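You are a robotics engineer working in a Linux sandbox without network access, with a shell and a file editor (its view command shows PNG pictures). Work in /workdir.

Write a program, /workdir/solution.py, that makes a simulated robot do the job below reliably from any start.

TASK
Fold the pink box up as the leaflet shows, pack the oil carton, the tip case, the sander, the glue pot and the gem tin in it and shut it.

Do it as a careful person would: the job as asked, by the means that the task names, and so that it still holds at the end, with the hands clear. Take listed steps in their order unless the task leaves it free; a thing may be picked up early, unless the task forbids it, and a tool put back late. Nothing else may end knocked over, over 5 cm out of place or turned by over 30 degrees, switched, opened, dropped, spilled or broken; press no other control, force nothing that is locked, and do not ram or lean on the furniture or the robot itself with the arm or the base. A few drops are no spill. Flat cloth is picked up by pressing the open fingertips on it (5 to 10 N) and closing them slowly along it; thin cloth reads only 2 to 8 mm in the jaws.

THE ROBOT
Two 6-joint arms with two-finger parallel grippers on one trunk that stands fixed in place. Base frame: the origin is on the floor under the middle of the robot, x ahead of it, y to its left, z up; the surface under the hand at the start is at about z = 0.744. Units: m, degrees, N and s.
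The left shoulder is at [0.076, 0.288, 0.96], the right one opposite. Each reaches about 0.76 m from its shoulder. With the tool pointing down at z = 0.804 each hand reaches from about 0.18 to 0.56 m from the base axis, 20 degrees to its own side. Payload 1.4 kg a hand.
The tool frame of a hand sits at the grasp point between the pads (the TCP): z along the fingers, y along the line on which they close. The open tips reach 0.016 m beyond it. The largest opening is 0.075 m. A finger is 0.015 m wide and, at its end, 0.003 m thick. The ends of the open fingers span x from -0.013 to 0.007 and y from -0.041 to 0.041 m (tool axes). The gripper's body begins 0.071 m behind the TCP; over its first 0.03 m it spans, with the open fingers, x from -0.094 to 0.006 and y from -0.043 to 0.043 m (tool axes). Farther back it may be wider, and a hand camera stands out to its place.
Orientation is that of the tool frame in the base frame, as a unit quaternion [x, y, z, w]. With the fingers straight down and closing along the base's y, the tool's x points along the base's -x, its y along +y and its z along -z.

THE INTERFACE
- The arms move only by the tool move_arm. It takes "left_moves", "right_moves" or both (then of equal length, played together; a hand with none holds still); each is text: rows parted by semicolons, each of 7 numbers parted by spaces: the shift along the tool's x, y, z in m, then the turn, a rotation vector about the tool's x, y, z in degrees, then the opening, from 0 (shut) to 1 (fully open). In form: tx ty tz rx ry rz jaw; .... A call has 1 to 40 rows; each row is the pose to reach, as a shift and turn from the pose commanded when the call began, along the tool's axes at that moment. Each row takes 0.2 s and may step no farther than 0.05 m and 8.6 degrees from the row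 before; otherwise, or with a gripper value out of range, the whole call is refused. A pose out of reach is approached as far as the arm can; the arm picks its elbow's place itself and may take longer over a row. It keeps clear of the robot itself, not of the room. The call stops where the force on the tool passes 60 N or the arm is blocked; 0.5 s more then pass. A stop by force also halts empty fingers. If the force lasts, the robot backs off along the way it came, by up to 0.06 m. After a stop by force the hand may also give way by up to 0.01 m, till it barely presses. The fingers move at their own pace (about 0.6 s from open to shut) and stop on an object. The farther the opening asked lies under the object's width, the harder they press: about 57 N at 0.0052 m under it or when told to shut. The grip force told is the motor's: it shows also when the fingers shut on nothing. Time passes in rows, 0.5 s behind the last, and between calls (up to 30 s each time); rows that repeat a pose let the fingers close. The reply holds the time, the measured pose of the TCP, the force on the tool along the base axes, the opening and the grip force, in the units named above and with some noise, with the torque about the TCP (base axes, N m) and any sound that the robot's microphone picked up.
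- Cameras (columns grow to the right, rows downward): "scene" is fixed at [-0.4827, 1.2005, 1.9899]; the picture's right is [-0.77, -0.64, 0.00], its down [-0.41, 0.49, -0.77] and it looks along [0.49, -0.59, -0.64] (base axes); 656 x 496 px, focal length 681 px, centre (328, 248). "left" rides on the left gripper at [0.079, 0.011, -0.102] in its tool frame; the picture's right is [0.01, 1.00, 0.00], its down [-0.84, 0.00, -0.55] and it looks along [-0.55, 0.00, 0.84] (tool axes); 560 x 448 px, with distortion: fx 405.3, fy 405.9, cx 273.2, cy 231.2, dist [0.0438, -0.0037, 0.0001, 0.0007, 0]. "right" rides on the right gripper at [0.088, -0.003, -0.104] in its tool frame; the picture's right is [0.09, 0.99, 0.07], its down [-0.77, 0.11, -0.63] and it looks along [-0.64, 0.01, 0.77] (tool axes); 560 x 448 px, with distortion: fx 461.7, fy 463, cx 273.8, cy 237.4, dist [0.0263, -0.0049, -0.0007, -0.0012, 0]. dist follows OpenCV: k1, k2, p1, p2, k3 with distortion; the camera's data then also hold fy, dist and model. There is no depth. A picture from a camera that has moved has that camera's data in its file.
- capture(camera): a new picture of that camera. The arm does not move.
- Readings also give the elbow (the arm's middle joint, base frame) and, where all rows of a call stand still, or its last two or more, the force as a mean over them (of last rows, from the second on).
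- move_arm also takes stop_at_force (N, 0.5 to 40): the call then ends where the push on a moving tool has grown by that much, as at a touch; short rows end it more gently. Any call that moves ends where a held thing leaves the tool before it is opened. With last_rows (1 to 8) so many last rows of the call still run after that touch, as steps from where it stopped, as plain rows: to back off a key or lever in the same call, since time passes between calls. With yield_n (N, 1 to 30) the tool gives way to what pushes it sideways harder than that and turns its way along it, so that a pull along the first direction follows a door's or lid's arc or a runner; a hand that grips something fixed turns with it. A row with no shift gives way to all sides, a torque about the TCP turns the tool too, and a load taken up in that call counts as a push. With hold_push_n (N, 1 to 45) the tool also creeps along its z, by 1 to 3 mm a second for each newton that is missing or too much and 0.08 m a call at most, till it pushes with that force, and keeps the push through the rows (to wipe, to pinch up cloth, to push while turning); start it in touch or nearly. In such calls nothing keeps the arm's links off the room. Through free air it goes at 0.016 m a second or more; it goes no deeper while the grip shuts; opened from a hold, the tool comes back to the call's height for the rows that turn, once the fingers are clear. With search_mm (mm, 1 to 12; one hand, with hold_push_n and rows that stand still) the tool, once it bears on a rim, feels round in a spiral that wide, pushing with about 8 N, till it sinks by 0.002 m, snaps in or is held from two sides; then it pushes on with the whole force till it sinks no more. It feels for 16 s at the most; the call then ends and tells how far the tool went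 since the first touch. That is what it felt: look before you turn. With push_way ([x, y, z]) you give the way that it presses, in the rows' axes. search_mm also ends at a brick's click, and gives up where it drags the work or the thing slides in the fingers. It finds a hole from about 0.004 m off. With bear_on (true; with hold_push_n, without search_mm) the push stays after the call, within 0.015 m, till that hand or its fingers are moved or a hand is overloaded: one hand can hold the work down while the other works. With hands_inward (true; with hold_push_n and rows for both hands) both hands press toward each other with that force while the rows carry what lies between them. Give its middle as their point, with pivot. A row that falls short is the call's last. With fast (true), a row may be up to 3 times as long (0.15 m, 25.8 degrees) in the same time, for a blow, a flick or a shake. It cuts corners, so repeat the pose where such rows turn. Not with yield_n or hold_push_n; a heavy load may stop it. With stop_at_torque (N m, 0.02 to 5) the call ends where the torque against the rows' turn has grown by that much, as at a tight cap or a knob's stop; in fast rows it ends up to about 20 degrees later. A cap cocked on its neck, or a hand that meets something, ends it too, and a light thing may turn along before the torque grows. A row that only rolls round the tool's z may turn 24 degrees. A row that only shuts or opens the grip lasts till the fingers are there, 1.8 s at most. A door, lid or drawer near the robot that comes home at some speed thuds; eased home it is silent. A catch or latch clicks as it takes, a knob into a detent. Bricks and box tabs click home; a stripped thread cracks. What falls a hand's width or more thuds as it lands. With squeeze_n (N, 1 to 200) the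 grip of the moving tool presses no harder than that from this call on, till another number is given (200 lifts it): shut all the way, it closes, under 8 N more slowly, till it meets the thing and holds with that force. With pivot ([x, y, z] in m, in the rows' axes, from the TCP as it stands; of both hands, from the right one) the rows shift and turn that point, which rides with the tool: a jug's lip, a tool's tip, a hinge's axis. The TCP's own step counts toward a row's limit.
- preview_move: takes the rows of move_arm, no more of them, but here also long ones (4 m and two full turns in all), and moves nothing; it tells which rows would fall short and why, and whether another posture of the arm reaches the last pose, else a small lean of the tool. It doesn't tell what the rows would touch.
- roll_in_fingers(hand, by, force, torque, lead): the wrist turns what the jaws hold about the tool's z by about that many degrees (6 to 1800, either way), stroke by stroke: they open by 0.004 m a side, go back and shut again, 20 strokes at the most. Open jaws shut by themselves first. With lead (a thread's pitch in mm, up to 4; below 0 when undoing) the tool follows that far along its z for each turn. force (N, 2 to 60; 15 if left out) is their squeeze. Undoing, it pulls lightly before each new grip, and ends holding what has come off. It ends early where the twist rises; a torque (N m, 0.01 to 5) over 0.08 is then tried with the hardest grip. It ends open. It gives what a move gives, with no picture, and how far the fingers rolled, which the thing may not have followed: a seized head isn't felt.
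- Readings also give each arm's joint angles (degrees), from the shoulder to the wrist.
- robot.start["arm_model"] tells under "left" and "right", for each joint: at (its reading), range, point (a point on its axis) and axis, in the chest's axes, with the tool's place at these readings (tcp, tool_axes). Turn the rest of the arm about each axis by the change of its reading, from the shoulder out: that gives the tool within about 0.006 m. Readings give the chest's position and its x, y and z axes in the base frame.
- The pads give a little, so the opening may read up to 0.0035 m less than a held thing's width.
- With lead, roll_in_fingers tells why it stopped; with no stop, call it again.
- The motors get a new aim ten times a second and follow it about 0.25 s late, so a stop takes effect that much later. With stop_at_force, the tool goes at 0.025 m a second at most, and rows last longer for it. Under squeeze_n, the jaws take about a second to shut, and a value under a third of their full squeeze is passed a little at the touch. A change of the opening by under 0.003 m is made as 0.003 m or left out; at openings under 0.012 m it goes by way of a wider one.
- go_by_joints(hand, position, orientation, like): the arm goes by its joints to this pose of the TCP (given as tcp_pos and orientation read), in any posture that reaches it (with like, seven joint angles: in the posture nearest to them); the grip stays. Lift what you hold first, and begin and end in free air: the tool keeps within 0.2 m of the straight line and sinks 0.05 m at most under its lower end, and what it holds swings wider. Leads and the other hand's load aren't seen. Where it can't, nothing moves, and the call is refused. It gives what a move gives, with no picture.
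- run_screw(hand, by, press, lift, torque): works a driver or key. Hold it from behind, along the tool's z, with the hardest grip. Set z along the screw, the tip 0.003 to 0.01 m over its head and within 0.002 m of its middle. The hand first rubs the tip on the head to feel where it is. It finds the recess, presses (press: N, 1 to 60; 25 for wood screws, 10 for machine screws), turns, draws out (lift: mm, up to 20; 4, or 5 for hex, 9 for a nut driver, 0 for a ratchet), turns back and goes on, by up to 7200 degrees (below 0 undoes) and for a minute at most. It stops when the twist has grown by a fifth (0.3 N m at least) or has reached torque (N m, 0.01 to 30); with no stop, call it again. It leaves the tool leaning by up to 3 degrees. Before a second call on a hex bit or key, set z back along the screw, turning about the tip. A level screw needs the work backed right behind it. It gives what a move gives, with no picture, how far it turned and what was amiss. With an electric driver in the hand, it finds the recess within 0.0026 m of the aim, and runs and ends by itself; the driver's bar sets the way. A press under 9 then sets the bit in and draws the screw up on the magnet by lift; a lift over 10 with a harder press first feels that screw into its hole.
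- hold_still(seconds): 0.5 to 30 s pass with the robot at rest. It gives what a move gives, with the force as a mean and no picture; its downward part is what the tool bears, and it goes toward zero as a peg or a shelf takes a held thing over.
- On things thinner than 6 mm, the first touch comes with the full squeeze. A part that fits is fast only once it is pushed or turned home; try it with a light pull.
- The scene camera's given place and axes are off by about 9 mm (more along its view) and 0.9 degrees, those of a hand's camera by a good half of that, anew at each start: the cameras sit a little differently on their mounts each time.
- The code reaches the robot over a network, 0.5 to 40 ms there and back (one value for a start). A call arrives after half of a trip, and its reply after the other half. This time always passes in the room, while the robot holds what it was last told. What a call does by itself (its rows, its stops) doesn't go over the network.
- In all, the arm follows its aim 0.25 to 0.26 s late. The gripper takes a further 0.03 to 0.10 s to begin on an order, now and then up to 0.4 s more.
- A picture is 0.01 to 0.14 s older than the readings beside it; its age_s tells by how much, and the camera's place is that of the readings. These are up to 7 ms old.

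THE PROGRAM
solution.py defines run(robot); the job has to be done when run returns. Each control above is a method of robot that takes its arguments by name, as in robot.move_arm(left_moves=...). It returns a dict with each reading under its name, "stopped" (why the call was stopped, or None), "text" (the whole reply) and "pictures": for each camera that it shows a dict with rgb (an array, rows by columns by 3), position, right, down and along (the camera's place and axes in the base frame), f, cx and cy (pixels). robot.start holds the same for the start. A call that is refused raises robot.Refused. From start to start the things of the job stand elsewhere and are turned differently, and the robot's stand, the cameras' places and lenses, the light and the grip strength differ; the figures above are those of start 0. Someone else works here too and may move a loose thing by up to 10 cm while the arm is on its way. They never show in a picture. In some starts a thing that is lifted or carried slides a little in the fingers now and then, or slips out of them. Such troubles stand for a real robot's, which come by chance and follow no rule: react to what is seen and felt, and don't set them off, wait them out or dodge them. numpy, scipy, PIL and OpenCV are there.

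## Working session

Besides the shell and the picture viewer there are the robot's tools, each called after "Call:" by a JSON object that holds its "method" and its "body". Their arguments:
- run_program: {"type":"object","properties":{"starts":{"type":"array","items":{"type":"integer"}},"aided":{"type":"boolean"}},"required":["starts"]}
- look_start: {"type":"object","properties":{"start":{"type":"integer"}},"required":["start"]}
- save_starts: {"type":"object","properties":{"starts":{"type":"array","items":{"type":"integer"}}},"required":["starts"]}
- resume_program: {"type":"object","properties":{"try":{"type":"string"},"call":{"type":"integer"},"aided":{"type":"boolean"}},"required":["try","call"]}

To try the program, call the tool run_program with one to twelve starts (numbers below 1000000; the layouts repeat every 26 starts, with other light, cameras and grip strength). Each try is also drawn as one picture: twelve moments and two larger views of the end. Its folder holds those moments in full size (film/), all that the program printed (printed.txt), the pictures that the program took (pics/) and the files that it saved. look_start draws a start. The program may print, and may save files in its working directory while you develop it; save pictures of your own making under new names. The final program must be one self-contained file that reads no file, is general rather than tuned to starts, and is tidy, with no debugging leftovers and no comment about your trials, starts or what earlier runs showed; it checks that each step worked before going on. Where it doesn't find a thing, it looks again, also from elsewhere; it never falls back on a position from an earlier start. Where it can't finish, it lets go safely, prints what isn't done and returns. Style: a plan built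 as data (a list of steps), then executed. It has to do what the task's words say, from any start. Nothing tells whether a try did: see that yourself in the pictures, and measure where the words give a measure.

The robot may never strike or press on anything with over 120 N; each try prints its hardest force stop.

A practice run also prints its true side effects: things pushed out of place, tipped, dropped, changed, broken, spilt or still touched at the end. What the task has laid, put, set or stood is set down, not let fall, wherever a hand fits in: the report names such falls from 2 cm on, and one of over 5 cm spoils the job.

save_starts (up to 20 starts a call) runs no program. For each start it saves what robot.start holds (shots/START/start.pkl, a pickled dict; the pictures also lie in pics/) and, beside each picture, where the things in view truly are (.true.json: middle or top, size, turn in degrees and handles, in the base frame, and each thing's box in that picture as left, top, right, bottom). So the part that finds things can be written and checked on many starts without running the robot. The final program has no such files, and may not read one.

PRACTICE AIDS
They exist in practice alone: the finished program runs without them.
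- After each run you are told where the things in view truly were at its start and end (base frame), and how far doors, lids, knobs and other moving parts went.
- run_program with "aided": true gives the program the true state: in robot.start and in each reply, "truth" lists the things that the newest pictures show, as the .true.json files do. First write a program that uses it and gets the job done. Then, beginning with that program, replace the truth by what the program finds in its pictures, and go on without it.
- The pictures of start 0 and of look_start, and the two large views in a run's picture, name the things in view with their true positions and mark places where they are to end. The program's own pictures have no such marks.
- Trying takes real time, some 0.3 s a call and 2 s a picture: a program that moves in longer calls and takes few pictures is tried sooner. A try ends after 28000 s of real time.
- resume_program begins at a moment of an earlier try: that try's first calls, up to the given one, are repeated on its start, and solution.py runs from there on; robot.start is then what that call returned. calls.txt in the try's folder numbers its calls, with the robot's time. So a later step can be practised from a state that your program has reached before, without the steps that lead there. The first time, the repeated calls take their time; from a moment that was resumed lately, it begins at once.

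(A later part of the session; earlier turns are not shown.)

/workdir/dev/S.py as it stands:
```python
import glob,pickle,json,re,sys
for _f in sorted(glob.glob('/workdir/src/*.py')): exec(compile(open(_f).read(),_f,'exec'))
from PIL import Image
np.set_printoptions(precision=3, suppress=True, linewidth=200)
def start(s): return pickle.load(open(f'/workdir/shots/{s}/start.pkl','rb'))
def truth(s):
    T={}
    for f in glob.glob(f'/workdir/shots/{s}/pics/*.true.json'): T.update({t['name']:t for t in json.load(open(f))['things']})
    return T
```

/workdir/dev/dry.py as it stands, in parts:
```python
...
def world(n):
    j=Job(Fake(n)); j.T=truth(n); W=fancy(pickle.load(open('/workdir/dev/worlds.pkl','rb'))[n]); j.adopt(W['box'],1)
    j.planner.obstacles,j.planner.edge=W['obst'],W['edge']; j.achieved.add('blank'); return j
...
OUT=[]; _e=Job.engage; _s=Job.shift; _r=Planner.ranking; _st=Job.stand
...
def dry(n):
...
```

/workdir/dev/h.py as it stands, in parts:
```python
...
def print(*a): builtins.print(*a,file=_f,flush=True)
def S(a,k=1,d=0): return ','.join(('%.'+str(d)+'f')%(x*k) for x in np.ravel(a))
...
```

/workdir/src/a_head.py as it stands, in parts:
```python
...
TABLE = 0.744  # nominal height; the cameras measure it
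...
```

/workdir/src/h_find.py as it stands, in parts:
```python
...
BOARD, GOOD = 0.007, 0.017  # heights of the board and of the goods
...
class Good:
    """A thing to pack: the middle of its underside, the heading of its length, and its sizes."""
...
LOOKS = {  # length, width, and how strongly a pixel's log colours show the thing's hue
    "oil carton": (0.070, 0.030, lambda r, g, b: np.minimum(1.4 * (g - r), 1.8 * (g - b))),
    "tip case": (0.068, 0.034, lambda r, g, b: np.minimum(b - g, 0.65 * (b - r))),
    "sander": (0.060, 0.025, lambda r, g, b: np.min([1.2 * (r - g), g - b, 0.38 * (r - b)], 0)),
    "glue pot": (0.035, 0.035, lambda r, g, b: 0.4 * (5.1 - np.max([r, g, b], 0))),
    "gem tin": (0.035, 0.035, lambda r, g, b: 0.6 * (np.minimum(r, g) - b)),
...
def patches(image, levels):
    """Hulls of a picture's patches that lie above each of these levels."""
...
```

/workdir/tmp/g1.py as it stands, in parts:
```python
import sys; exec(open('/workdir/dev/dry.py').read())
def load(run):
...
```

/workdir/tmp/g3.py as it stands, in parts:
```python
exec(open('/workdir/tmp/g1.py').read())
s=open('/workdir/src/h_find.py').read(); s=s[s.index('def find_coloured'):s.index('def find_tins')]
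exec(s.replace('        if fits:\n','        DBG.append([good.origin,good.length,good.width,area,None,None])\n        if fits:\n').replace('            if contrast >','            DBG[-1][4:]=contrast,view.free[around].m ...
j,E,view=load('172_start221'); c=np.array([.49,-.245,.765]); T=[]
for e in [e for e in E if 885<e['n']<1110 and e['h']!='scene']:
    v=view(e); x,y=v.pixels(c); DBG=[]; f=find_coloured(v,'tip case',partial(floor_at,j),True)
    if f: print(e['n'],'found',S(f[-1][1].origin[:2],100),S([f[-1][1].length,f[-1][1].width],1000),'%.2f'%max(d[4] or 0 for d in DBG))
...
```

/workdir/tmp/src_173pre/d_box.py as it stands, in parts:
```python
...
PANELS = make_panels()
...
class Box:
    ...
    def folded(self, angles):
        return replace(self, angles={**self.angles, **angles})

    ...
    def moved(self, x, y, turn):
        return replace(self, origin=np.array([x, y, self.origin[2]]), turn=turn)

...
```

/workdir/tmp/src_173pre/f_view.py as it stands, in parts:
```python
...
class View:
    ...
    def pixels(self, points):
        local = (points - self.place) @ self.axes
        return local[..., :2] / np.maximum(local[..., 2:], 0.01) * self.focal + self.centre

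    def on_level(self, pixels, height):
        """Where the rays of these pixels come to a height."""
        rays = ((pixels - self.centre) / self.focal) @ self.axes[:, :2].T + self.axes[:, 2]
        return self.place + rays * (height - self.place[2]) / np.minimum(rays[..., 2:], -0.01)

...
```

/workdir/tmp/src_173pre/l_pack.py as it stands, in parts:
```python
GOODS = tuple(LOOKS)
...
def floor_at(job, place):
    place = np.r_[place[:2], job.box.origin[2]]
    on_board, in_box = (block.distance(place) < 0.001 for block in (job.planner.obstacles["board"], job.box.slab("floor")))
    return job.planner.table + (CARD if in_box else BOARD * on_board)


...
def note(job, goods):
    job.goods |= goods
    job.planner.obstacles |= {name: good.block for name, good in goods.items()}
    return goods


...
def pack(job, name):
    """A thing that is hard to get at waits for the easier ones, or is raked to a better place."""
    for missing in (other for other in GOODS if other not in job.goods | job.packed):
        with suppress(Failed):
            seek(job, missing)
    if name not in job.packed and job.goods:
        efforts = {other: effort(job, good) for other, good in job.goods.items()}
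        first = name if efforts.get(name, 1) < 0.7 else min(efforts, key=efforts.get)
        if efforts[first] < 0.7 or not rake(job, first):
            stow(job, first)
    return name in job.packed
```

```bash
cd /workdir && cat tmp/g3.py; cat > tmp/g4.py <<'E'
exec(open('/workdir/tmp/g1.py').read())
print({k:v for k,v in truth(221%26)['tip case'].items() if k in('size','centre')})
j,E,view=load('172_start221'); E=[e for e in E if e['n']>860 and e['h']!='scene']
length,breadth,hue=LOOKS['tip case']
for e in E[:70]:
    v=view(e); logs=v.logs+5*np.maximum(v.logs-np.log(255),0); shade=hue(*logs.transpose(2,0,1))*v.free; out=[]
    for lv in (0.1,0.2,0.3):
      for hull in patches(shade,[lv]):
        c=v.on_level(hull.mean(0),TABLE+GOOD)
        if np.hypot(c[0]-.49,c[1]+.246)>.03: continue
        foot=floor_at(j,c)
        for H in (.017,.025,.032):
            area,common=cv2.intersectConvexConvex(*(np.float32(v.on_level(hull,z)[:,:2]*1000) for z in (foot+H,foot)))
            out.append('%.0fx%.0f'%tuple(sorted(cv2.minAreaRect(common)[1])[::-1]) if area>50 else '-')
        out.append('|')
    if out: print(e['n'],e['h'][0],S(v.pixels(np.array([.49,-.246,.76]))),'%.0f'%(1000*(foot-j.planner.table)),' '.join(out))
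E
python3 tmp/g4.py
```

```text
exec(open('/workdir/tmp/g1.py').read())
s=open('/workdir/src/h_find.py').read(); s=s[s.index('def find_coloured'):s.index('def find_tins')]
exec(s.replace('        if fits:\n','        DBG.append([good.origin,good.length,good.width,area,None,None])\n        if fits:\n').replace('            if contrast >','            DBG[-1][4:]=contrast,view.free[around].mean()\n            if contrast >'))
j,E,view=load('172_start221'); c=np.array([.49,-.245,.765]); T=[]
for e in [e for e in E if 885<e['n']<1110 and e['h']!='scene']:
    v=view(e); x,y=v.pixels(c); DBG=[]; f=find_coloured(v,'tip case',partial(floor_at,j),True)
    if f: print(e['n'],'found',S(f[-1][1].origin[:2],100),S([f[-1][1].length,f[-1][1].width],1000),'%.2f'%max(d[4] or 0 for d in DBG))
    if 0<x<560 and 0<y<448 and len(T)<8:
        T.append(cv2.getRectSubPix(v.rgb//2+v.rgb//2*v.free[...,None],(140,140),(float(x),float(y))))
        print(e['n'],[(S(d[1:3],1000),int(d[3]),d[4] and S(d[4:],1,2)) for d in DBG if np.linalg.norm((d[0]-c)[:2])<.03][::4])
Image.fromarray(np.hstack(T)).save('/workdir/tmp/a.png')
{'centre': [0.533, -0.151, 0.765], 'size': [0.065, 0.032, 0.015]}
881 r 137,191 0 68x16 67x15 65x13 | 68x15 66x14 64x12 | 67x14 65x13 64x12 |
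887 r 322,214 0 68x20 66x17 64x14 | 67x19 65x16 64x13 | 66x17 64x15 63x12 |
913 r 337,320 0 93x17 76x16 61x15 | 91x16 75x16 60x15 | 91x15 74x15 60x14 |
915 r 337,320 0 93x17 76x16 61x15 | 91x16 75x16 60x15 | 91x15 74x15 60x14 |
923 r 335,272 0 86x17 73x16 62x16 | 82x16 70x15 59x14 | 82x15 70x15 59x14 |
947 r 137,188 0 68x16 66x15 65x14 | 67x15 66x14 64x13 | 67x14 65x13 64x12 |
953 r 323,214 0 68x20 66x17 65x14 | 67x18 65x16 64x13 | 66x17 64x14 63x12 |
981 r 61,242 0 90x29 76x20 63x13 | 89x28 75x20 63x12 | 88x27 74x19 62x12 |
983 r 61,242 0 90x29 76x20 63x13 | 89x28 75x20 63x12 | 88x27 74x19 62x12 |
1010 r 288,296 0 68x17 65x16 62x15 | 66x16 63x15 60x14 | 65x15 61x14 59x13 |
1022 r 140,192 0 68x16 66x15 65x14 | 67x15 66x14 64x12 | 67x14 65x13 64x12 |
1028 r 322,215 0 68x20 66x17 64x14 | 67x19 65x16 64x13 | 66x17 64x14 63x12 |
1054 r 140,234 0 91x35 75x23 59x12 | 91x32 75x21 58x11 | 91x28 74x19 56x10 |
1056 r 140,234 0 91x35 75x23 59x12 | 91x32 75x21 58x11 | 92x29 74x19 56x10 |
1083 r 290,295 0 68x17 65x16 62x15 | 67x16 63x15 60x14 | 65x15 62x14 59x13 |
1089 r 341,387 0 20x10 16x7 - |
```

```bash
cd /workdir && cat dev/dry.py | cut -c1-220; cat dev/mk.py | cut -c1-200; tail -5 runs/172_start221/calls.txt | cut -c1-150; tail -3 runs/172_start222/calls.txt | cut -c1-150
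```

```text
"""kinematic dry run: python3 dev/dry.py START.. ; perfect robot and eyes"""
import os,sys; os.environ['OMP_NUM_THREADS']=os.environ['OPENBLAS_NUM_THREADS']='1'
exec(open('/workdir/dev/S.py').read()); import time
class Fake:
    class Refused(Exception): pass
    def __init__(s,n): s.start=start(n); s.r={k:v for k,v in s.start.items()}; s.r.update(stopped=None,text='click')
    def move_arm(s,**kw):
        s.r=dict(s.r)
        for h in HANDS:
            rows=kw[h+'_moves'].split(';'); v=np.array(rows[-1].split(),float); R=Rotation.from_quat(s.r[h+'_orientation'])
            s.r[h+'_tcp_pos']=s.r[h+'_tcp_pos']+R.apply(v[:3]); s.r[h+'_orientation']=(R*Rotation.from_rotvec(np.radians(v[3:6]))).as_quat(); s.r[h+'_gripper_width']=max(v[6]*.075,.0034)
        s.r['t']+=.2*len(rows)+.5; return s.r
    def hold_still(s,seconds): s.r['t']+=seconds; return s.r
    def preview_move(s,**kw): return {'text':''}
    def capture(s,camera): return s.start
def S(a,k=1,d=0): return ','.join(('%.'+str(d)+'f')%(x*k) for x in np.ravel(a))
_h=open('/workdir/dev/h.py').read(); exec(_h[_h.index('def plain('):_h.index('class Spy')])
def world(n):
    j=Job(Fake(n)); j.T=truth(n); W=fancy(pickle.load(open('/workdir/dev/worlds.pkl','rb'))[n]); j.adopt(W['box'],1)
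    j.planner.obstacles,j.planner.edge=W['obst'],W['edge']; j.achieved.add('blank'); return j
def look(j,*names):
    for k in names:
        if k.endswith('side') and j.box.angles[k]<20: j.box=j.box.folded({k:40})
Job.look=look; Job.glance=look
OUT=[]; _e=Job.engage; _s=Job.shift; _r=Planner.ranking; _st=Job.stand
def ranking(p,*a):
    p.n=getattr(p,'n',0)+1; p.c=9
    for r in _r(p,*a): p.c=r[0]; yield r
def engage(j,c): OUT.append('%s%.1f'%(list(c[2] or '-')[0][0],c[0])); return _e(j,c)
def shift(j,g): OUT.append('[%s,%.0f'%(S(g.origin[:2],100),g.turn)); _s(j,g); OUT[-1]+=']'
Planner.ranking,Job.engage,Job.shift=ranking,engage,shift
def why(j,boxes,strokes):
    c,ways=next(j.planner.ranking(boxes,strokes)); B={}; P=j.planner; print('cost %.2f'%c)
    for s in strokes:
        h=s.hand; arm=j.rig.arm[h]; out=[]; B[h]=[]
        for a,box in zip(ways[h],boxes):
            q,room=arm.inverse(*a.pose); bl=arm.balls(q,a.jaw); B[h].append(bl); cl=P.clearance(bl,box,s.touches); J=np.minimum(q-arm.limits[:,0],arm.limits[:,1]-q)
            out.append((room,J.argmin()+1 if abs(J.min()-room)<1e-6 else 0,cl.min()*1000,cl.argmin(),1000*min((k.distance(bl)-Arm.RADII).min() for k in P.BODY)))
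        o=np.array(out); i,k,m=o[:,0].argmin(),o[:,2].argmin(),o[:,4].argmin()
        print('   ',h,'z',S(ways[h][1].axes[:,2],1,1),'x',S(ways[h][1].axes[:,0],1,1),'room %.0f J%d @%d'%(o[i,0],o[i,1],i),'clear %.0f ball%d @%d'%(o[k,2],o[k,3],k),'body %.0f @%d'%(o[m,4],m))
    if len(B)>1: g=P.gap(*map(np.array,B.values())); print('    gap %.0f @%d'%(g.min()*1000,g.argmin()))
    return ways
def dry(n):
    j=world(n); t=time.time(); OUT.clear()
    for step in [s for s in PLAN[1:] if s.subject not in GOODS]:
        OUT.append('|'+''.join(w[0] for w in step.subject.upper().split()))
        try:
            for _ in range(4 if 'side' in step.subject else 1): step.attempt(j,step.subject)
        except Failed as e: OUT.append('FAIL'); j.box=j.box.folded({'back wall':49,'lid':44} if step.subject=='back wall' else dict.fromkeys(FRONT if step.subject=='front wall' else [step.subject],88))
        j.achieved.add(step.subject)
    print(n,*OUT,'n%d cpu%.0f t%.0f mb%d'%(j.planner.n,time.time()-t,j.rig.reply['t'],__import__('resource').getrusage(0).ru_maxrss/1000),flush=True)
if __name__=='__main__' and sys.argv[0].endswith('dry.py'):
    import multiprocessing as mp; mp.Pool(2).map(dry,list(map(int,sys.argv[1:])),1)
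"""python3 dev/mk.py [RUN:CALL] ['python settings' | file.py]..."""
import sys,glob,pickle,zlib,base64,re,os
os.chdir('/workdir'); s=''.join(open(f).read() for f in sorted(glob.glob('src/*.py')))
if sys.argv[1:]!=['final']:
    s+=open('dev/h.py').read()
    for a in sys.argv[1:]:
        if re.fullmatch(r'\w+:\d+',a):
            r,n=a.split(':'); L=pickle.load(open('runs/%s/log.pkl'%r,'rb'))
            if int(n) not in L['states']: sys.exit(str(list(L['states'])))
            s+='D.state=%r\n'%base64.b85encode(zlib.compress(pickle.dumps((int(n),L['states'][int(n)],L['start']))))
        else: s+=(open(a).read() if a.endswith('.py') else a)+'\n'
open('solution.py','w').write(s); compile(s,'solution.py','exec')
1627 1616.0 s go_by_joints
1628 1617.1 s move_arm
1629 1618.6 s move_arm
1630 1619.3 s go_by_joints
1631 1620.0 s go_by_joints
1521 1436.2 s move_arm
1522 1436.9 s go_by_joints
1523 1437.6 s go_by_joints
```

```bash
cd /workdir && cat > tmp/r4.py <<'E'
import sys; exec(open('/workdir/dev/dry.py').read())
def go(a):
    n,pose,k,at,turn=a
    j=world(n%26); T=truth(n%26); OUT.clear()
    j.box=j.box.folded({**dict.fromkeys(PANELS,90),'floor':0,'back wall':48,'lid':43,'flap':65}); j.achieved.add('front wall')
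    j.planner.obstacles['board'].high[2]=BOARD
    j.box=j.box.moved(*pose); t=time.time()
    G={k:Good(np.r_[at,j.planner.table],turn,*LOOKS[k][:2])}
    j.packed={o:Good(np.array([.029,-.041,0]),90,.06,.03) for o in GOODS if o!=k}
    class E:
        mount=j.eyes.mount
        def take(s,c): return c
    j.eyes=E(); cnt=[0]
    def sight_(job,views):
        cnt[0]+=1
        if k in job.lost and cnt[0]>15: return note(job,G)
        return {}
    globals()['sight']=sight_
    _s=j.rig.settle
    def settle(h,way):
        if len(way)==4: G[k]=replace(G[k],origin=G[k].origin+way[2].at-way[1].at); OUT.append('raked to '+S(G[k].origin[:2],100))
        return _s(h,way)
    j.rig.settle=settle
    for _ in range(4):
        try: pack(j,k)
        except Failed as e: OUT.append('<%s>'%e)
    print(n,k,*OUT,'%.0fs'%(time.time()-t),flush=True)
import multiprocessing as mp; mp.Pool(2).map(go,[(222,(.361,.1,-20),'sander',(.669,.055),20),(222,(.361,.1,-20),'glue pot',(.62,-.1),0),(211,(.397,.082,-49),'sander',(.25,-.1),70),(231,(.32,.163,-30),'tip case',(.45,-.05),0)],1)
E
timeout 500 python3 tmp/r4.py 2>&1 | tail -12; grep -n "slipped\|nowhere" runs/172_start22[12]/log.txt | head -8 | cut -c1-200; python3 - <<'E'
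import pickle
for s in (221,222): print(list(pickle.load(open('/workdir/runs/172_start%d/log.pkl'%s,'rb'))['states']))
E
```

```text
222 glue pot l0.0 l0.0 l0.0 l0.0 l0.0 l0.0 l0.1 l0.0 l0.0 l0.0 l0.0 l0.0 l0.0 l0.1 l0.1 l0.0 r0.2 raked to 60,-14 l0.0 r0.1 <the fingers missed the glue pot> l0.0 r0.1 <the fingers missed the glue pot> 11s
211 sander l0.1 l0.0 l0.0 l0.0 l0.0 l0.0 l0.1 l0.0 l0.0 l0.0 l0.0 l0.0 l0.0 l0.1 l0.1 l0.0 r0.6 <the fingers missed the sander> l0.1 r0.5 <the fingers missed the sander> l0.1 r0.5 <the fingers missed the sander> 9s
222 sander l0.0 l0.0 l0.0 l0.0 l0.0 l0.0 l0.1 l0.0 l0.0 l0.0 l0.0 l0.0 l0.0 l0.1 l0.1 l0.0 r1.2 raked to 61,11 l0.1 l0.3 raked to 58,18 l0.1 l0.3 raked to 52,23 l0.1 24s
231 tip case l0.1 l0.1 l0.0 l0.0 l0.0 l0.1 l0.2 l0.0 l0.0 l0.0 l0.0 l0.0 l0.0 l0.1 l0.1 l0.0 l0.6 <the fingers missed the tip case> l0.1 l0.5 <the fingers missed the tip case> l0.1 l0.5 <the fingers missed the tip case> 8s
runs/172_start221/log.txt:168:tip case: the tip case has slipped out
runs/172_start222/log.txt:166:sander: the sander has slipped out
[0, 49, 79, 102, 118, 145, 174, 198, 222, 240, 258, 282, 306, 324, 346, 366, 384, 402, 428, 483, 513, 534, 554, 574, 596, 611, 631, 651, 675, 695, 713, 733, 751, 771, 789, 825, 864, 930, 1631]
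[0, 49, 73, 101, 124, 153, 171, 191, 212, 230, 250, 268, 286, 304, 322, 348, 397, 437, 457, 477, 497, 517, 537, 555, 575, 593, 613, 633, 653, 673, 720, 753, 798, 942, 1523]
```

```bash
cd /workdir && sed -n '160,174p' runs/172_start221/log.txt | cut -c1-150; echo; sed -n '158,172p' runs/172_start222/log.txt | cut -c1-150; cat dev/h.py | cut -c1-240 | tail -42; python3 dev/mk.py 172_start221:930
```

```text
  sight v219 glu (423,-132) tip (528,-163)
    settle 0,0,0 e -1,1,0 \
    gap 32.4 \
  !! 838 stopped in row 6 (right hand): the held thing left the tool; the commanded pose is now the measured one
  !! 839 stopped in row 1 (right hand): the held thing left the tool; the commanded pose is now the measured one
    price 0.0 \
  glance v222 0.85 (408,143,-18)  RBE=91/? BW=47/? LW=91/?
    gap 0.0 \
tip case: the tip case has slipped out
  glance v225 0.88 (409,143,-18)  
  look v228 0.87 (408,145,-18)  LW=95/?
  sight v231 gem (422,-82) glu (424,-133) san (496,-109)
  sight v234 gem (421,-78) glu (425,-130) san (497,-106)
  sight v237 san (497,-111)
  sight v240 glu (422,-133) san (494,-108)

  glance v216 0.89 (361,101,-20)  FL=69/?
  sight v217 gem (283,-222) glu (321,-255) san (378,-248)
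    settle 0,0,0 e -1,-1,1 \
    gap 28.6 \
    price 0.0 \
  !! 778 heard: thud stopped in row 17 (right hand): the held thing left the tool; the commanded pose is now the measured one
  glance v220 0.81 (360,101,-20)  
    gap 0.0 \
sander: the sander has slipped out
  glance v223 0.84 (360,101,-20)  
  look v226 0.86 (361,100,-20)  RBE=89/?
  sight v229 gem (285,-225)
  sight v232 gem (285,-225) glu (323,-255)
  sight v235
  sight v238 glu (323,-255) gem (285,-223)
    print('  sight v%d'%len(D.log),*o); return seen
@wrapm(Job,'expect')
def _(f,j,hand,*a):
    if not .0018<j.rig.gap(hand)<.0025: print('    gap %.1f'%(j.rig.gap(hand)*1000),'\\')
    f(j,hand,*a)
@wrapm(Rig,'gap')
def _(f,rig,hand):
    if traceback.extract_stack(limit=3)[0].name in ('crimp_tab','lock_front'): print('    gap %.1f'%(f(rig,hand)*1000),S(rig.where(hand)-rig.aim[hand].at,1000))
    return f(rig,hand)
@wrapm(Rig,'settle')
def _(f,rig,hand,aims,*a):
    r=f(rig,hand,aims,*a); print('    settle',S(rig.aim[hand].at-aims[-1].at,1000),'e',S(-r,1000),'\\'); return r
def mark(j): D.states[j.rig.robot.n]=getstate(j)
@wrapm(Job,'look')
def _(f,j,*a,**k): f(j,*a,**k); mark(j)
def run(robot):
    sp=Spy(robot)
    if D.state:
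        n,st,start=pickle.loads(zlib.decompress(base64.b85decode(D.state))); sp.n=n; now=sp.start; sp.start=start
    j=D.job=Job(sp)
    if D.state: j.rig.reply=now; setstate(j,st); exec(D.patch)
    try:
        for step in PLAN:
            if step.subject==D.stop: break
            if step.subject in j.achieved: continue
            D.step=step.subject; mark(j); print('==',step.subject,'#%d t%.0f cpu%.0f'%(sp.n,sp.last['t'],time.process_time()))
            if not carry_out(j,replace(step,tries=D.tries or step.tries)): print('GAVE UP',step.subject); j.let_go(); D.then=None; break
        mark(j); print('== end #%d t%.0f cpu%.0f'%(sp.n,sp.last['t'],time.process_time()))
        if D.then: D.then(j); mark(j); print('== then #%d'%sp.n)
    except Exception: print(traceback.format_exc()[-700:])
    start={k:({c:{a:b for a,b in p.items() if a!='rgb'} for c,p in v.items()} if k=='pictures' else v) for k,v in sp.start.items() if k!='truth'}
    pickle.dump(dict(previews=D.previews,log=D.log,states=D.states,start=start),open('log.pkl','wb'))
@wrapm(Rig,'where')
def _(f,rig,hand,*a):
    r=f(rig,hand,*a)
    if traceback.extract_stack(limit=3)[0].name=='catch_side' and rig.aim[hand].force[:2].any(): print('    at',S((r-rig.aim[hand].at)@rot(Z,D.job.box.turn),1000),'\\')
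    return r
@wrapm(Planner,'route')
def _(f,p,*a,**k):
    r=f(p,*a,**k)
    if k: print('    price %.1f'%r[1],'\\')
    return r
```

Call:
{"method": "resume_program", "body": {"try": "172_start221", "call": 930}}

```text
start 221: the program ran to its end; ended at 1548 s after 212 calls; force stops 0; side effects: none; picture: runs/174_start221/film.png
truly, at the start (base frame, m): pink box middle [0.435, 0.23, 0.75], turned -12.0 degrees; oil carton middle [0.592, -0.161, 0.766], turned 64.0 degrees; pink box inside top [0.435, 0.232, 0.751], turned -12.0 degrees; tip case middle [0.533, -0.151, 0.765], turned 48.0 degrees; sander middle [0.501, -0.097, 0.766], turned 57.0 degrees; glue pot middle [0.429, -0.122, 0.766], turned -1.0 degrees; gem tin middle [0.426, -0.069, 0.766], turned 41.0 degrees; pink box left front ear middle [0.296, 0.154, 0.75], turned to -0.0 degrees (shut 90.0, open 0.0); pink box front wall middle [0.415, 0.132, 0.75], turned to -0.0 degrees (shut 90.0, open 0.0); pink box wall top middle [0.409, 0.105, 0.75], turned to -0.0 degrees (shut 90.0, open 0.0); pink box left side middle [0.317, 0.255, 0.75], turned to -0.0 degrees (shut 90.0, open 0.0); pink box inner wall middle [0.404, 0.079, 0.75], turned to -0.0 degrees (shut 90.0, open 0.0); pink box left back ear middle [0.337, 0.353, 0.75], turned to 0.0 degrees (shut 90.0, open 0.0); pink box back wall middle [0.455, 0.329, 0.75], turned to -0.0 degrees (shut 90.0, open 0.0); pink box right front ear middle [0.533, 0.106, 0.75], turned to -0.0 degrees (shut 90.0, open 0.0); pink box right side middle [0.553, 0.206, 0.75], turned to 0.0 degrees (shut 90.0, open 0.0)
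truly, at the end (base frame, m): pink box middle [0.396, 0.121, 0.75], turned -19.0 degrees; pink box inside top [0.396, 0.123, 0.751], turned -19.0 degrees; pink box wall top middle [0.372, 0.052, 0.798], turned to 87.1 degrees (shut 90.0, open 0.0); pink box lid middle [0.398, 0.128, 0.795], turned to 94.4 degrees (shut 90.0, open 0.0); pink box inner wall middle [0.373, 0.055, 0.775], turned to 92.1 degrees (shut 90.0, open 0.0); pink box front wall middle [0.371, 0.049, 0.774], turned to 89.4 degrees (shut 90.0, open 0.0); pink box lid flap middle [0.375, 0.06, 0.773], turned to 85.3 degrees (shut 90.0, open 0.0); pink box left back ear middle [0.353, 0.213, 0.774], turned to 89.4 degrees (shut 90.0, open 0.0); pink box back wall middle [0.42, 0.195, 0.774], turned to 87.5 degrees (shut 90.0, open 0.0); pink box left lid wing middle [0.311, 0.155, 0.777], turned to 93.8 degrees (shut 90.0, open 0.0); pink box right lid wing middle [0.483, 0.097, 0.777], turned to 93.9 degrees (shut 90.0, open 0.0); pink box right side middle [0.487, 0.09, 0.774], turned to 89.9 degrees (shut 90.0, open 0.0); pink box left side middle [0.304, 0.152, 0.774], turned to 89.6 degrees (shut 90.0, open 0.0); kit goods board middle [0.499, -0.115, 0.753], turned -122.0 degrees
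truly, parts that move: pink box left front ear turns from 90 (shut) to 0 (open) degrees: -0 at the start, -22.7 to 172 on the way, 89.6 at the end; pink box front wall turns from 90 (shut) to 0 (open) degrees: -0 at the start, -0.5 to 91.3 on the way, 89.4 at the end; pink box wall top turns from 90 (shut) to 0 (open) degrees: -0 at the start, -0 to 98.4 on the way, 87.1 at the end; pink box left side turns from 90 (shut) to 0 (open) degrees: -0 at the start, -0 to 144.3 on the way, 89.6 at the end; pink box inner wall turns from 90 (shut) to 0 (open) degrees: -0 at the start, -0 to 120.4 on the way, 92.1 at the end; pink box left back ear turns from 90 (shut) to 0 (open) degrees: 0 at the start, -22.7 to 172 on the way, 89.4 at the end; pink box back wall turns from 90 (shut) to 0 (open) degrees: -0 at the start, -0.9 to 90.6 on the way, 87.5 at the end; pink box right front ear turns from 90 (shut) to 0 (open) degrees: -0 at the start, -21.1 to 172 on the way, 89.6 at the end
```

```bash
cd /workdir; ls runs | tail -3; cut -c1-130 runs/174_start221/log.txt | grep -v "^  sight v[0-9]*$" | head -70; python3 dev/mk.py final; wc solution.py
```

```text
172_start233
172_start246
174_start221
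== tip case #930 t1208 cpu2
  sight v3 san (496,-109) gem (422,-82) glu (425,-133)
  sight v6 san (495,-107) gem (419,-79) glu (423,-131)
  sight v9 san (495,-112)
  sight v12 san (494,-108) glu (422,-133)
  sight v15 gem (422,-78) glu (423,-130)
  sight v18 san (498,-109)
 > stow #972
  .stand right 1.0,0.1 rej0 3s
  glance v24 0.88 (408,144,-18)  LS=90/? RS=90/? LFE=90/? RFE=90/? LBE=93/? RBE=89/? FW=90/? WT=90/? IW=90/? BW=44/? LID=44/? LW=9
  sight v25 tip (490,-246) san (499,-110) gem (422,-82)
    settle 0,0,0 e -0,-2,-1 \
    gap 32.4 \
    gap 32.4 \
    price 0.0 \
    price 0.0 \
    price 0.0 \
    price 0.0 \
  glance v28 0.81 (408,146,-18)  RW=100/?
    gap 32.4 \
    settle 0,0,0 e -3,-3,-5 \
  sight v31 gem (424,-84) glu (370,92) IN -19,-63
 > stow #1003
  .stand right -,1.0 rej0 1s
  glance v34 0.91 (410,144,-18)  RW=94/?
  sight v35 tip (487,-245)
    settle 0,0,0 e -2,0,-1 \
    gap 15.2 \
    gap 15.2 \
    price 0.0 \
    price 0.3 \
    price 0.0 \
    price 0.0 \
  glance v38 0.87 (410,143,-18)  BW=47/? LID=41/?
    gap 15.2 \
    settle 0,0,0 e -1,-4,-2 \
  sight v41 tip (403,191) IN -22,43 gem (426,-82)
== sander #1032 t1307 cpu18
 > stow #1032
  .stand right -,1.0,-,1.0 rej0 2s
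  glance v44 0.81 (409,144,-18)  
  sight v45 san (498,-108) gem (421,-78)
    settle 0,0,0 e -0,-1,1 \
    gap 26.8 \
    gap 26.8 \
    price 0.5 \
    price 0.2 \
    price 0.5 \
    price 0.2 \
  glance v48 0.80 (410,144,-18)  
    gap 26.7 \
    settle 0,0,0 e -1,-2,-2 \
  sight v51 san (451,172) IN 30,39 gem (426,-82)
== glue pot #1063 t1350 cpu25
== gem tin #1063 t1350 cpu25
 > stow #1063
  .stand right 0.9,0.1 rej2 4s
  glance v54 0.83 (410,145,-18)  RBE=92/? BW=43/? LID=45/?
  sight v55 gem (426,-79)
    settle 0,0,0 e -0,-0,1 \
    gap 34.7 \
    gap 34.7 \
    price 0.0 \
    price 0.0 \
    price 0.0 \
    price 0.0 \
  glance v58 0.82 (411,145,-18)  RBE=89/? LW=91/?
    gap 34.7 \
    settle 0,0,0 e -4,-4,-5 \
  sight v61 gem (383,125) IN -20,-27
  2283  15094 117833 solution.py
```

Call:
{"method": "run_program", "body": {"starts": [234,235,236,237,238,239,240,241,242,243,244,245]}}

```text
start 234: the program ran to its end; ended at 1307 s after 891 calls; force stops 0; side effects: kit oil broken; picture: runs/175_start234/film.png
truly, at the start (base frame, m): pink box middle [0.391, 0.14, 0.746], turned -95.0 degrees; oil carton middle [0.503, -0.237, 0.761], turned 67.0 degrees; pink box inside top [0.393, 0.14, 0.747], turned -95.0 degrees; tip case middle [0.432, -0.192, 0.761], turned -121.0 degrees; sander middle [0.386, -0.177, 0.762], turned -115.0 degrees; glue pot middle [0.342, -0.166, 0.762], turned -162.0 degrees; gem tin middle [0.307, -0.115, 0.762], turned 36.0 degrees; pink box right front ear middle [0.278, 0.03, 0.746], turned to -0.0 degrees (shut 90.0, open 0.0); pink box front wall middle [0.291, 0.15, 0.746], turned to -0.0 degrees (shut 90.0, open 0.0); pink box wall top middle [0.264, 0.153, 0.746], turned to -0.0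 degrees (shut 90.0, open 0.0); pink box inner wall middle [0.237, 0.155, 0.746], turned to 0.0 degrees (shut 90.0, open 0.0); pink box right side middle [0.38, 0.02, 0.746], turned to 0.0 degrees (shut 90.0, open 0.0); kit goods board middle [0.39, -0.184, 0.748], turned -111.0 degrees; pink box right back ear middle [0.48, 0.011, 0.746], turned to 0.0 degrees (shut 90.0, open 0.0); pink box left front ear middle [0.301, 0.27, 0.746], turned to -0.0 degrees (shut 90.0, open 0.0); pink box back wall middle [0.492, 0.131, 0.746], turned to -0.0 degrees (shut 90.0, open 0.0)
truly, at the end (base frame, m): pink box middle [0.367, 0.093, 0.746], turned -19.0 degrees; pink box wall top middle [0.342, 0.024, 0.794], turned to 86.2 degrees (shut 90.0, open 0.0); pink box lid flap middle [0.345, 0.032, 0.777], turned to 88.0 degrees (shut 90.0, open 0.0); pink box lid middle [0.369, 0.1, 0.795], turned to 91.4 degrees (shut 90.0, open 0.0); pink box inner wall middle [0.344, 0.028, 0.771], turned to 92.9 degrees (shut 90.0, open 0.0); pink box front wall middle [0.341, 0.021, 0.77], turned to 89.4 degrees (shut 90.0, open 0.0); pink box left back ear middle [0.325, 0.186, 0.77], turned to 89.4 degrees (shut 90.0, open 0.0); pink box left front ear middle [0.279, 0.046, 0.77], turned to 89.6 degrees (shut 90.0, open 0.0); pink box left lid wing middle [0.282, 0.127, 0.777], turned to 93.2 degrees (shut 90.0, open 0.0); pink box back wall middle [0.392, 0.167, 0.77], turned to 87.3 degrees (shut 90.0, open 0.0); pink box left side middle [0.276, 0.125, 0.77], turned to 89.7 degrees (shut 90.0, open 0.0); pink box right lid wing middle [0.454, 0.067, 0.777], turned to 93.3 degrees (shut 90.0, open 0.0); pink box right side middle [0.458, 0.062, 0.77], turned to 90.2 degrees (shut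 90.0, open 0.0); kit goods board middle [0.393, -0.186, 0.748], turned -111.0 degrees; leaflet middle [0.569, 0.525, 0.877], turned -87.0 degrees
truly, parts that move: pink box right front ear turns from 90 (shut) to 0 (open) degrees: -0 at the start, -17.7 to 172 on the way, 89.6 at the end; pink box front wall turns from 90 (shut) to 0 (open) degrees: -0 at the start, -0 to 91 on the way, 89.4 at the end; pink box wall top turns from 90 (shut) to 0 (open) degrees: -0 at the start, -0 to 96.8 on the way, 86.2 at the end; pink box inner wall turns from 90 (shut) to 0 (open) degrees: 0 at the start, 0 to 119.5 on the way, 92.9 at the end; pink box right side turns from 90 (shut) to 0 (open) degrees: 0 at the start, 0 to 142.5 on the way, 90.2 at the end; pink box right back ear turns from 90 (shut) to 0 (open) degrees: 0 at the start, -17.7 to 172 on the way, 89.4 at the end; pink box left front ear turns from 90 (shut) to 0 (open) degrees: -0 at the start, -21.8 to 172 on the way, 89.6 at the end; pink box back wall turns from 90 (shut) to 0 (open) degrees: -0 at the start, -0.8 to 90.6 on the way, 87.3 at the end
The box is folded, packed and shut.

start 235: the program ran to its end; ended at 1413 s after 987 calls; force stops 0; side effects: none; picture: runs/175_start235/film.png
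truly, at the start (base frame, m): pink box middle [0.333, 0.212, 0.737], turned -83.0 degrees; oil carton middle [0.372, -0.28, 0.754], turned 167.0 degrees; pink box inside top [0.335, 0.212, 0.738], turned -83.0 degrees; tip case middle [0.372, -0.196, 0.753], turned 22.0 degrees; sander middle [0.341, -0.145, 0.754], turned 166.0 degrees; glue pot middle [0.308, -0.063, 0.753], turned 83.0 degrees; gem tin middle [0.335, -0.012, 0.753], turned -73.0 degrees; kit goods board middle [0.342, -0.15, 0.74], turned -167.0 degrees; pink box right side middle [0.348, 0.092, 0.737], turned to 0.0 degrees (shut 90.0, open 0.0); pink box front wall middle [0.233, 0.199, 0.737], turned to -0.0 degrees (shut 90.0, open 0.0); pink box right front ear middle [0.246, 0.079, 0.737], turned to -0.0 degrees (shut 90.0, open 0.0); pink box wall top middle [0.206, 0.196, 0.737], turned to -0.0 degrees (shut 90.0, open 0.0); pink box inner wall middle [0.179, 0.192, 0.737], turned to 0.0 degrees (shut 90.0, open 0.0); pink box back wall middle [0.433, 0.224, 0.737], turned to -0.0 degrees (shut 90.0, open 0.0); pink box right back ear middle [0.447, 0.104, 0.737], turned to 0.0 degrees (shut 90.0, open 0.0); pink box left side middle [0.318, 0.331, 0.737], turned to 0.0 degrees (shut 90.0, open 0.0)
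truly, at the end (base frame, m): pink box middle [0.383, 0.121, 0.737], turned -20.0 degrees; pink box wall top middle [0.358, 0.052, 0.785], turned to 90.2 degrees (shut 90.0, open 0.0); pink box lid flap middle [0.361, 0.059, 0.764], turned to 86.8 degrees (shut 90.0, open 0.0); pink box lid middle [0.385, 0.128, 0.784], turned to 92.8 degrees (shut 90.0, open 0.0); pink box left back ear middle [0.342, 0.213, 0.761], turned to 89.4 degrees (shut 90.0, open 0.0); pink box front wall middle [0.357, 0.048, 0.761], turned to 89.4 degrees (shut 90.0, open 0.0); pink box inner wall middle [0.359, 0.055, 0.761], turned to 89.0 degrees (shut 90.0, open 0.0); pink box back wall middle [0.409, 0.194, 0.761], turned to 87.4 degrees (shut 90.0, open 0.0); pink box left lid wing middle [0.298, 0.155, 0.766], turned to 92.8 degrees (shut 90.0, open 0.0); pink box left side middle [0.292, 0.153, 0.761], turned to 89.8 degrees (shut 90.0, open 0.0); pink box right lid wing middle [0.471, 0.094, 0.766], turned to 89.1 degrees (shut 90.0, open 0.0); pink box right side middle [0.473, 0.089, 0.761], turned to 90.2 degrees (shut 90.0, open 0.0); kit goods board middle [0.341, -0.154, 0.74], turned -168.0 degrees; leaflet middle [0.539, 0.584, 0.868], turned -91.0 degrees
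truly, parts that move: pink box right side turns from 90 (shut) to 0 (open) degrees: 0 at the start, 0 to 142.1 on the way, 90.2 at the end; pink box front wall turns from 90 (shut) to 0 (open) degrees: -0 at the start, -0.2 to 91.1 on the way, 89.4 at the end; pink box right front ear turns from 90 (shut) to 0 (open) degrees: -0 at the start, -16.7 to 172 on the way, 89.6 at the end; pink box wall top turns from 90 (shut) to 0 (open) degrees: -0 at the start, -0 to 98.3 on the way, 90.2 at the end; pink box inner wall turns from 90 (shut) to 0 (open) degrees: 0 at the start, 0 to 114.6 on the way, 89 at the end; pink box back wall turns from 90 (shut) to 0 (open) degrees: -0 at the start, -0.5 to 90.6 on the way, 87.4 at the end; pink box right back ear turns from 90 (shut) to 0 (open) degrees: 0 at the start, -16.6 to 172 on the way, 89.5 at the end; pink box left side turns from 90 (shut) to 0 (open) degrees: 0 at the start, 0 to 144.6 on the way, 89.8 at the end
oil carton: the oil carton has slipped out
The box is folded, packed and shut.

start 236: the program ran to its end; ended at 1414 s after 987 calls; force stops 0; side effects: none; picture: runs/175_start236/film.png
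truly, at the start (base frame, m): pink box middle [0.451, 0.2, 0.741], turned -82.0 degrees; oil carton middle [0.339, -0.073, 0.757], turned -93.0 degrees; pink box inside top [0.452, 0.2, 0.742], turned -82.0 degrees; tip case middle [0.419, -0.074, 0.756], turned -98.0 degrees; sander middle [0.466, -0.109, 0.757], turned 50.0 degrees; glue pot middle [0.517, -0.117, 0.757], turned -18.0 degrees; gem tin middle [0.552, -0.156, 0.757], turned -85.0 degrees; pink box right front ear middle [0.365, 0.067, 0.741], turned to -0.0 degrees (shut 90.0, open 0.0); pink box wall top middle [0.324, 0.183, 0.741], turned to -0.0 degrees (shut 90.0, open 0.0); pink box inner wall middle [0.297, 0.179, 0.741], turned to -0.0 degrees (shut 90.0, open 0.0); pink box front wall middle [0.351, 0.187, 0.741], turned to -0.0 degrees (shut 90.0, open 0.0); pink box right side middle [0.467, 0.08, 0.741], turned to 0.0 degrees (shut 90.0, open 0.0); kit goods board middle [0.461, -0.094, 0.744], turned 76.0 degrees; pink box left front ear middle [0.333, 0.306, 0.741], turned to -0.0 degrees (shut 90.0, open 0.0); pink box right back ear middle [0.566, 0.094, 0.741], turned to 0.0 degrees (shut 90.0, open 0.0); pink box left side middle [0.435, 0.32, 0.741], turned to 0.0 degrees (shut 90.0, open 0.0)
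truly, at the end (base frame, m): pink box middle [0.365, 0.124, 0.741], turned -19.0 degrees; pink box inside top [0.365, 0.126, 0.742], turned -19.0 degrees; pink box wall top middle [0.341, 0.055, 0.789], turned to 88.6 degrees (shut 90.0, open 0.0); pink box lid middle [0.367, 0.131, 0.787], turned to 93.7 degrees (shut 90.0, open 0.0); pink box lid flap middle [0.344, 0.063, 0.766], turned to 86.0 degrees (shut 90.0, open 0.0); pink box inner wall middle [0.342, 0.058, 0.765], turned to 90.5 degrees (shut 90.0, open 0.0); pink box front wall middle [0.34, 0.052, 0.765], turned to 89.4 degrees (shut 90.0, open 0.0); pink box left back ear middle [0.323, 0.217, 0.765], turned to 89.4 degrees (shut 90.0, open 0.0); pink box left lid wing middle [0.281, 0.158, 0.769], turned to 93.8 degrees (shut 90.0, open 0.0); pink box left side middle [0.274, 0.156, 0.765], turned to 89.7 degrees (shut 90.0, open 0.0); pink box back wall middle [0.39, 0.198, 0.765], turned to 87.5 degrees (shut 90.0, open 0.0); pink box right lid wing middle [0.451, 0.099, 0.769], turned to 98.4 degrees (shut 90.0, open 0.0); pink box right side middle [0.456, 0.093, 0.765], turned to 90.1 degrees (shut 90.0, open 0.0); kit goods board middle [0.462, -0.094, 0.744], turned 76.0 degrees
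truly, parts that move: pink box right front ear turns from 90 (shut) to 0 (open) degrees: -0 at the start, -14.7 to 172 on the way, 89.6 at the end; pink box wall top turns from 90 (shut) to 0 (open) degrees: -0 at the start, -0 to 97.8 on the way, 88.6 at the end; pink box inner wall turns from 90 (shut) to 0 (open) degrees: -0 at the start, -0 to 119.5 on the way, 90.5 at the end; pink box front wall turns from 90 (shut) to 0 (open) degrees: -0 at the start, -0 to 91.3 on the way, 89.4 at the end; pink box right side turns from 90 (shut) to 0 (open) degrees: 0 at the start, 0 to 141.5 on the way, 90.1 at the end; pink box left front ear turns from 90 (shut) to 0 (open) degrees: -0 at the start, -17.9 to 172 on the way, 89.6 at the end; pink box right back ear turns from 90 (shut) to 0 (open) degrees: 0 at the start, -14.6 to 172 on the way, 89.4 at the end; pink box left side turns from 90 (shut) to 0 (open) degrees: 0 at the start, 0 to 142.5 on the way, 89.7 at the end
The box is folded, packed and shut.

start 237: the program ran to its end; ended at 1365 s after 927 calls; force stops 0; side effects: none; picture: runs/175_start237/film.png
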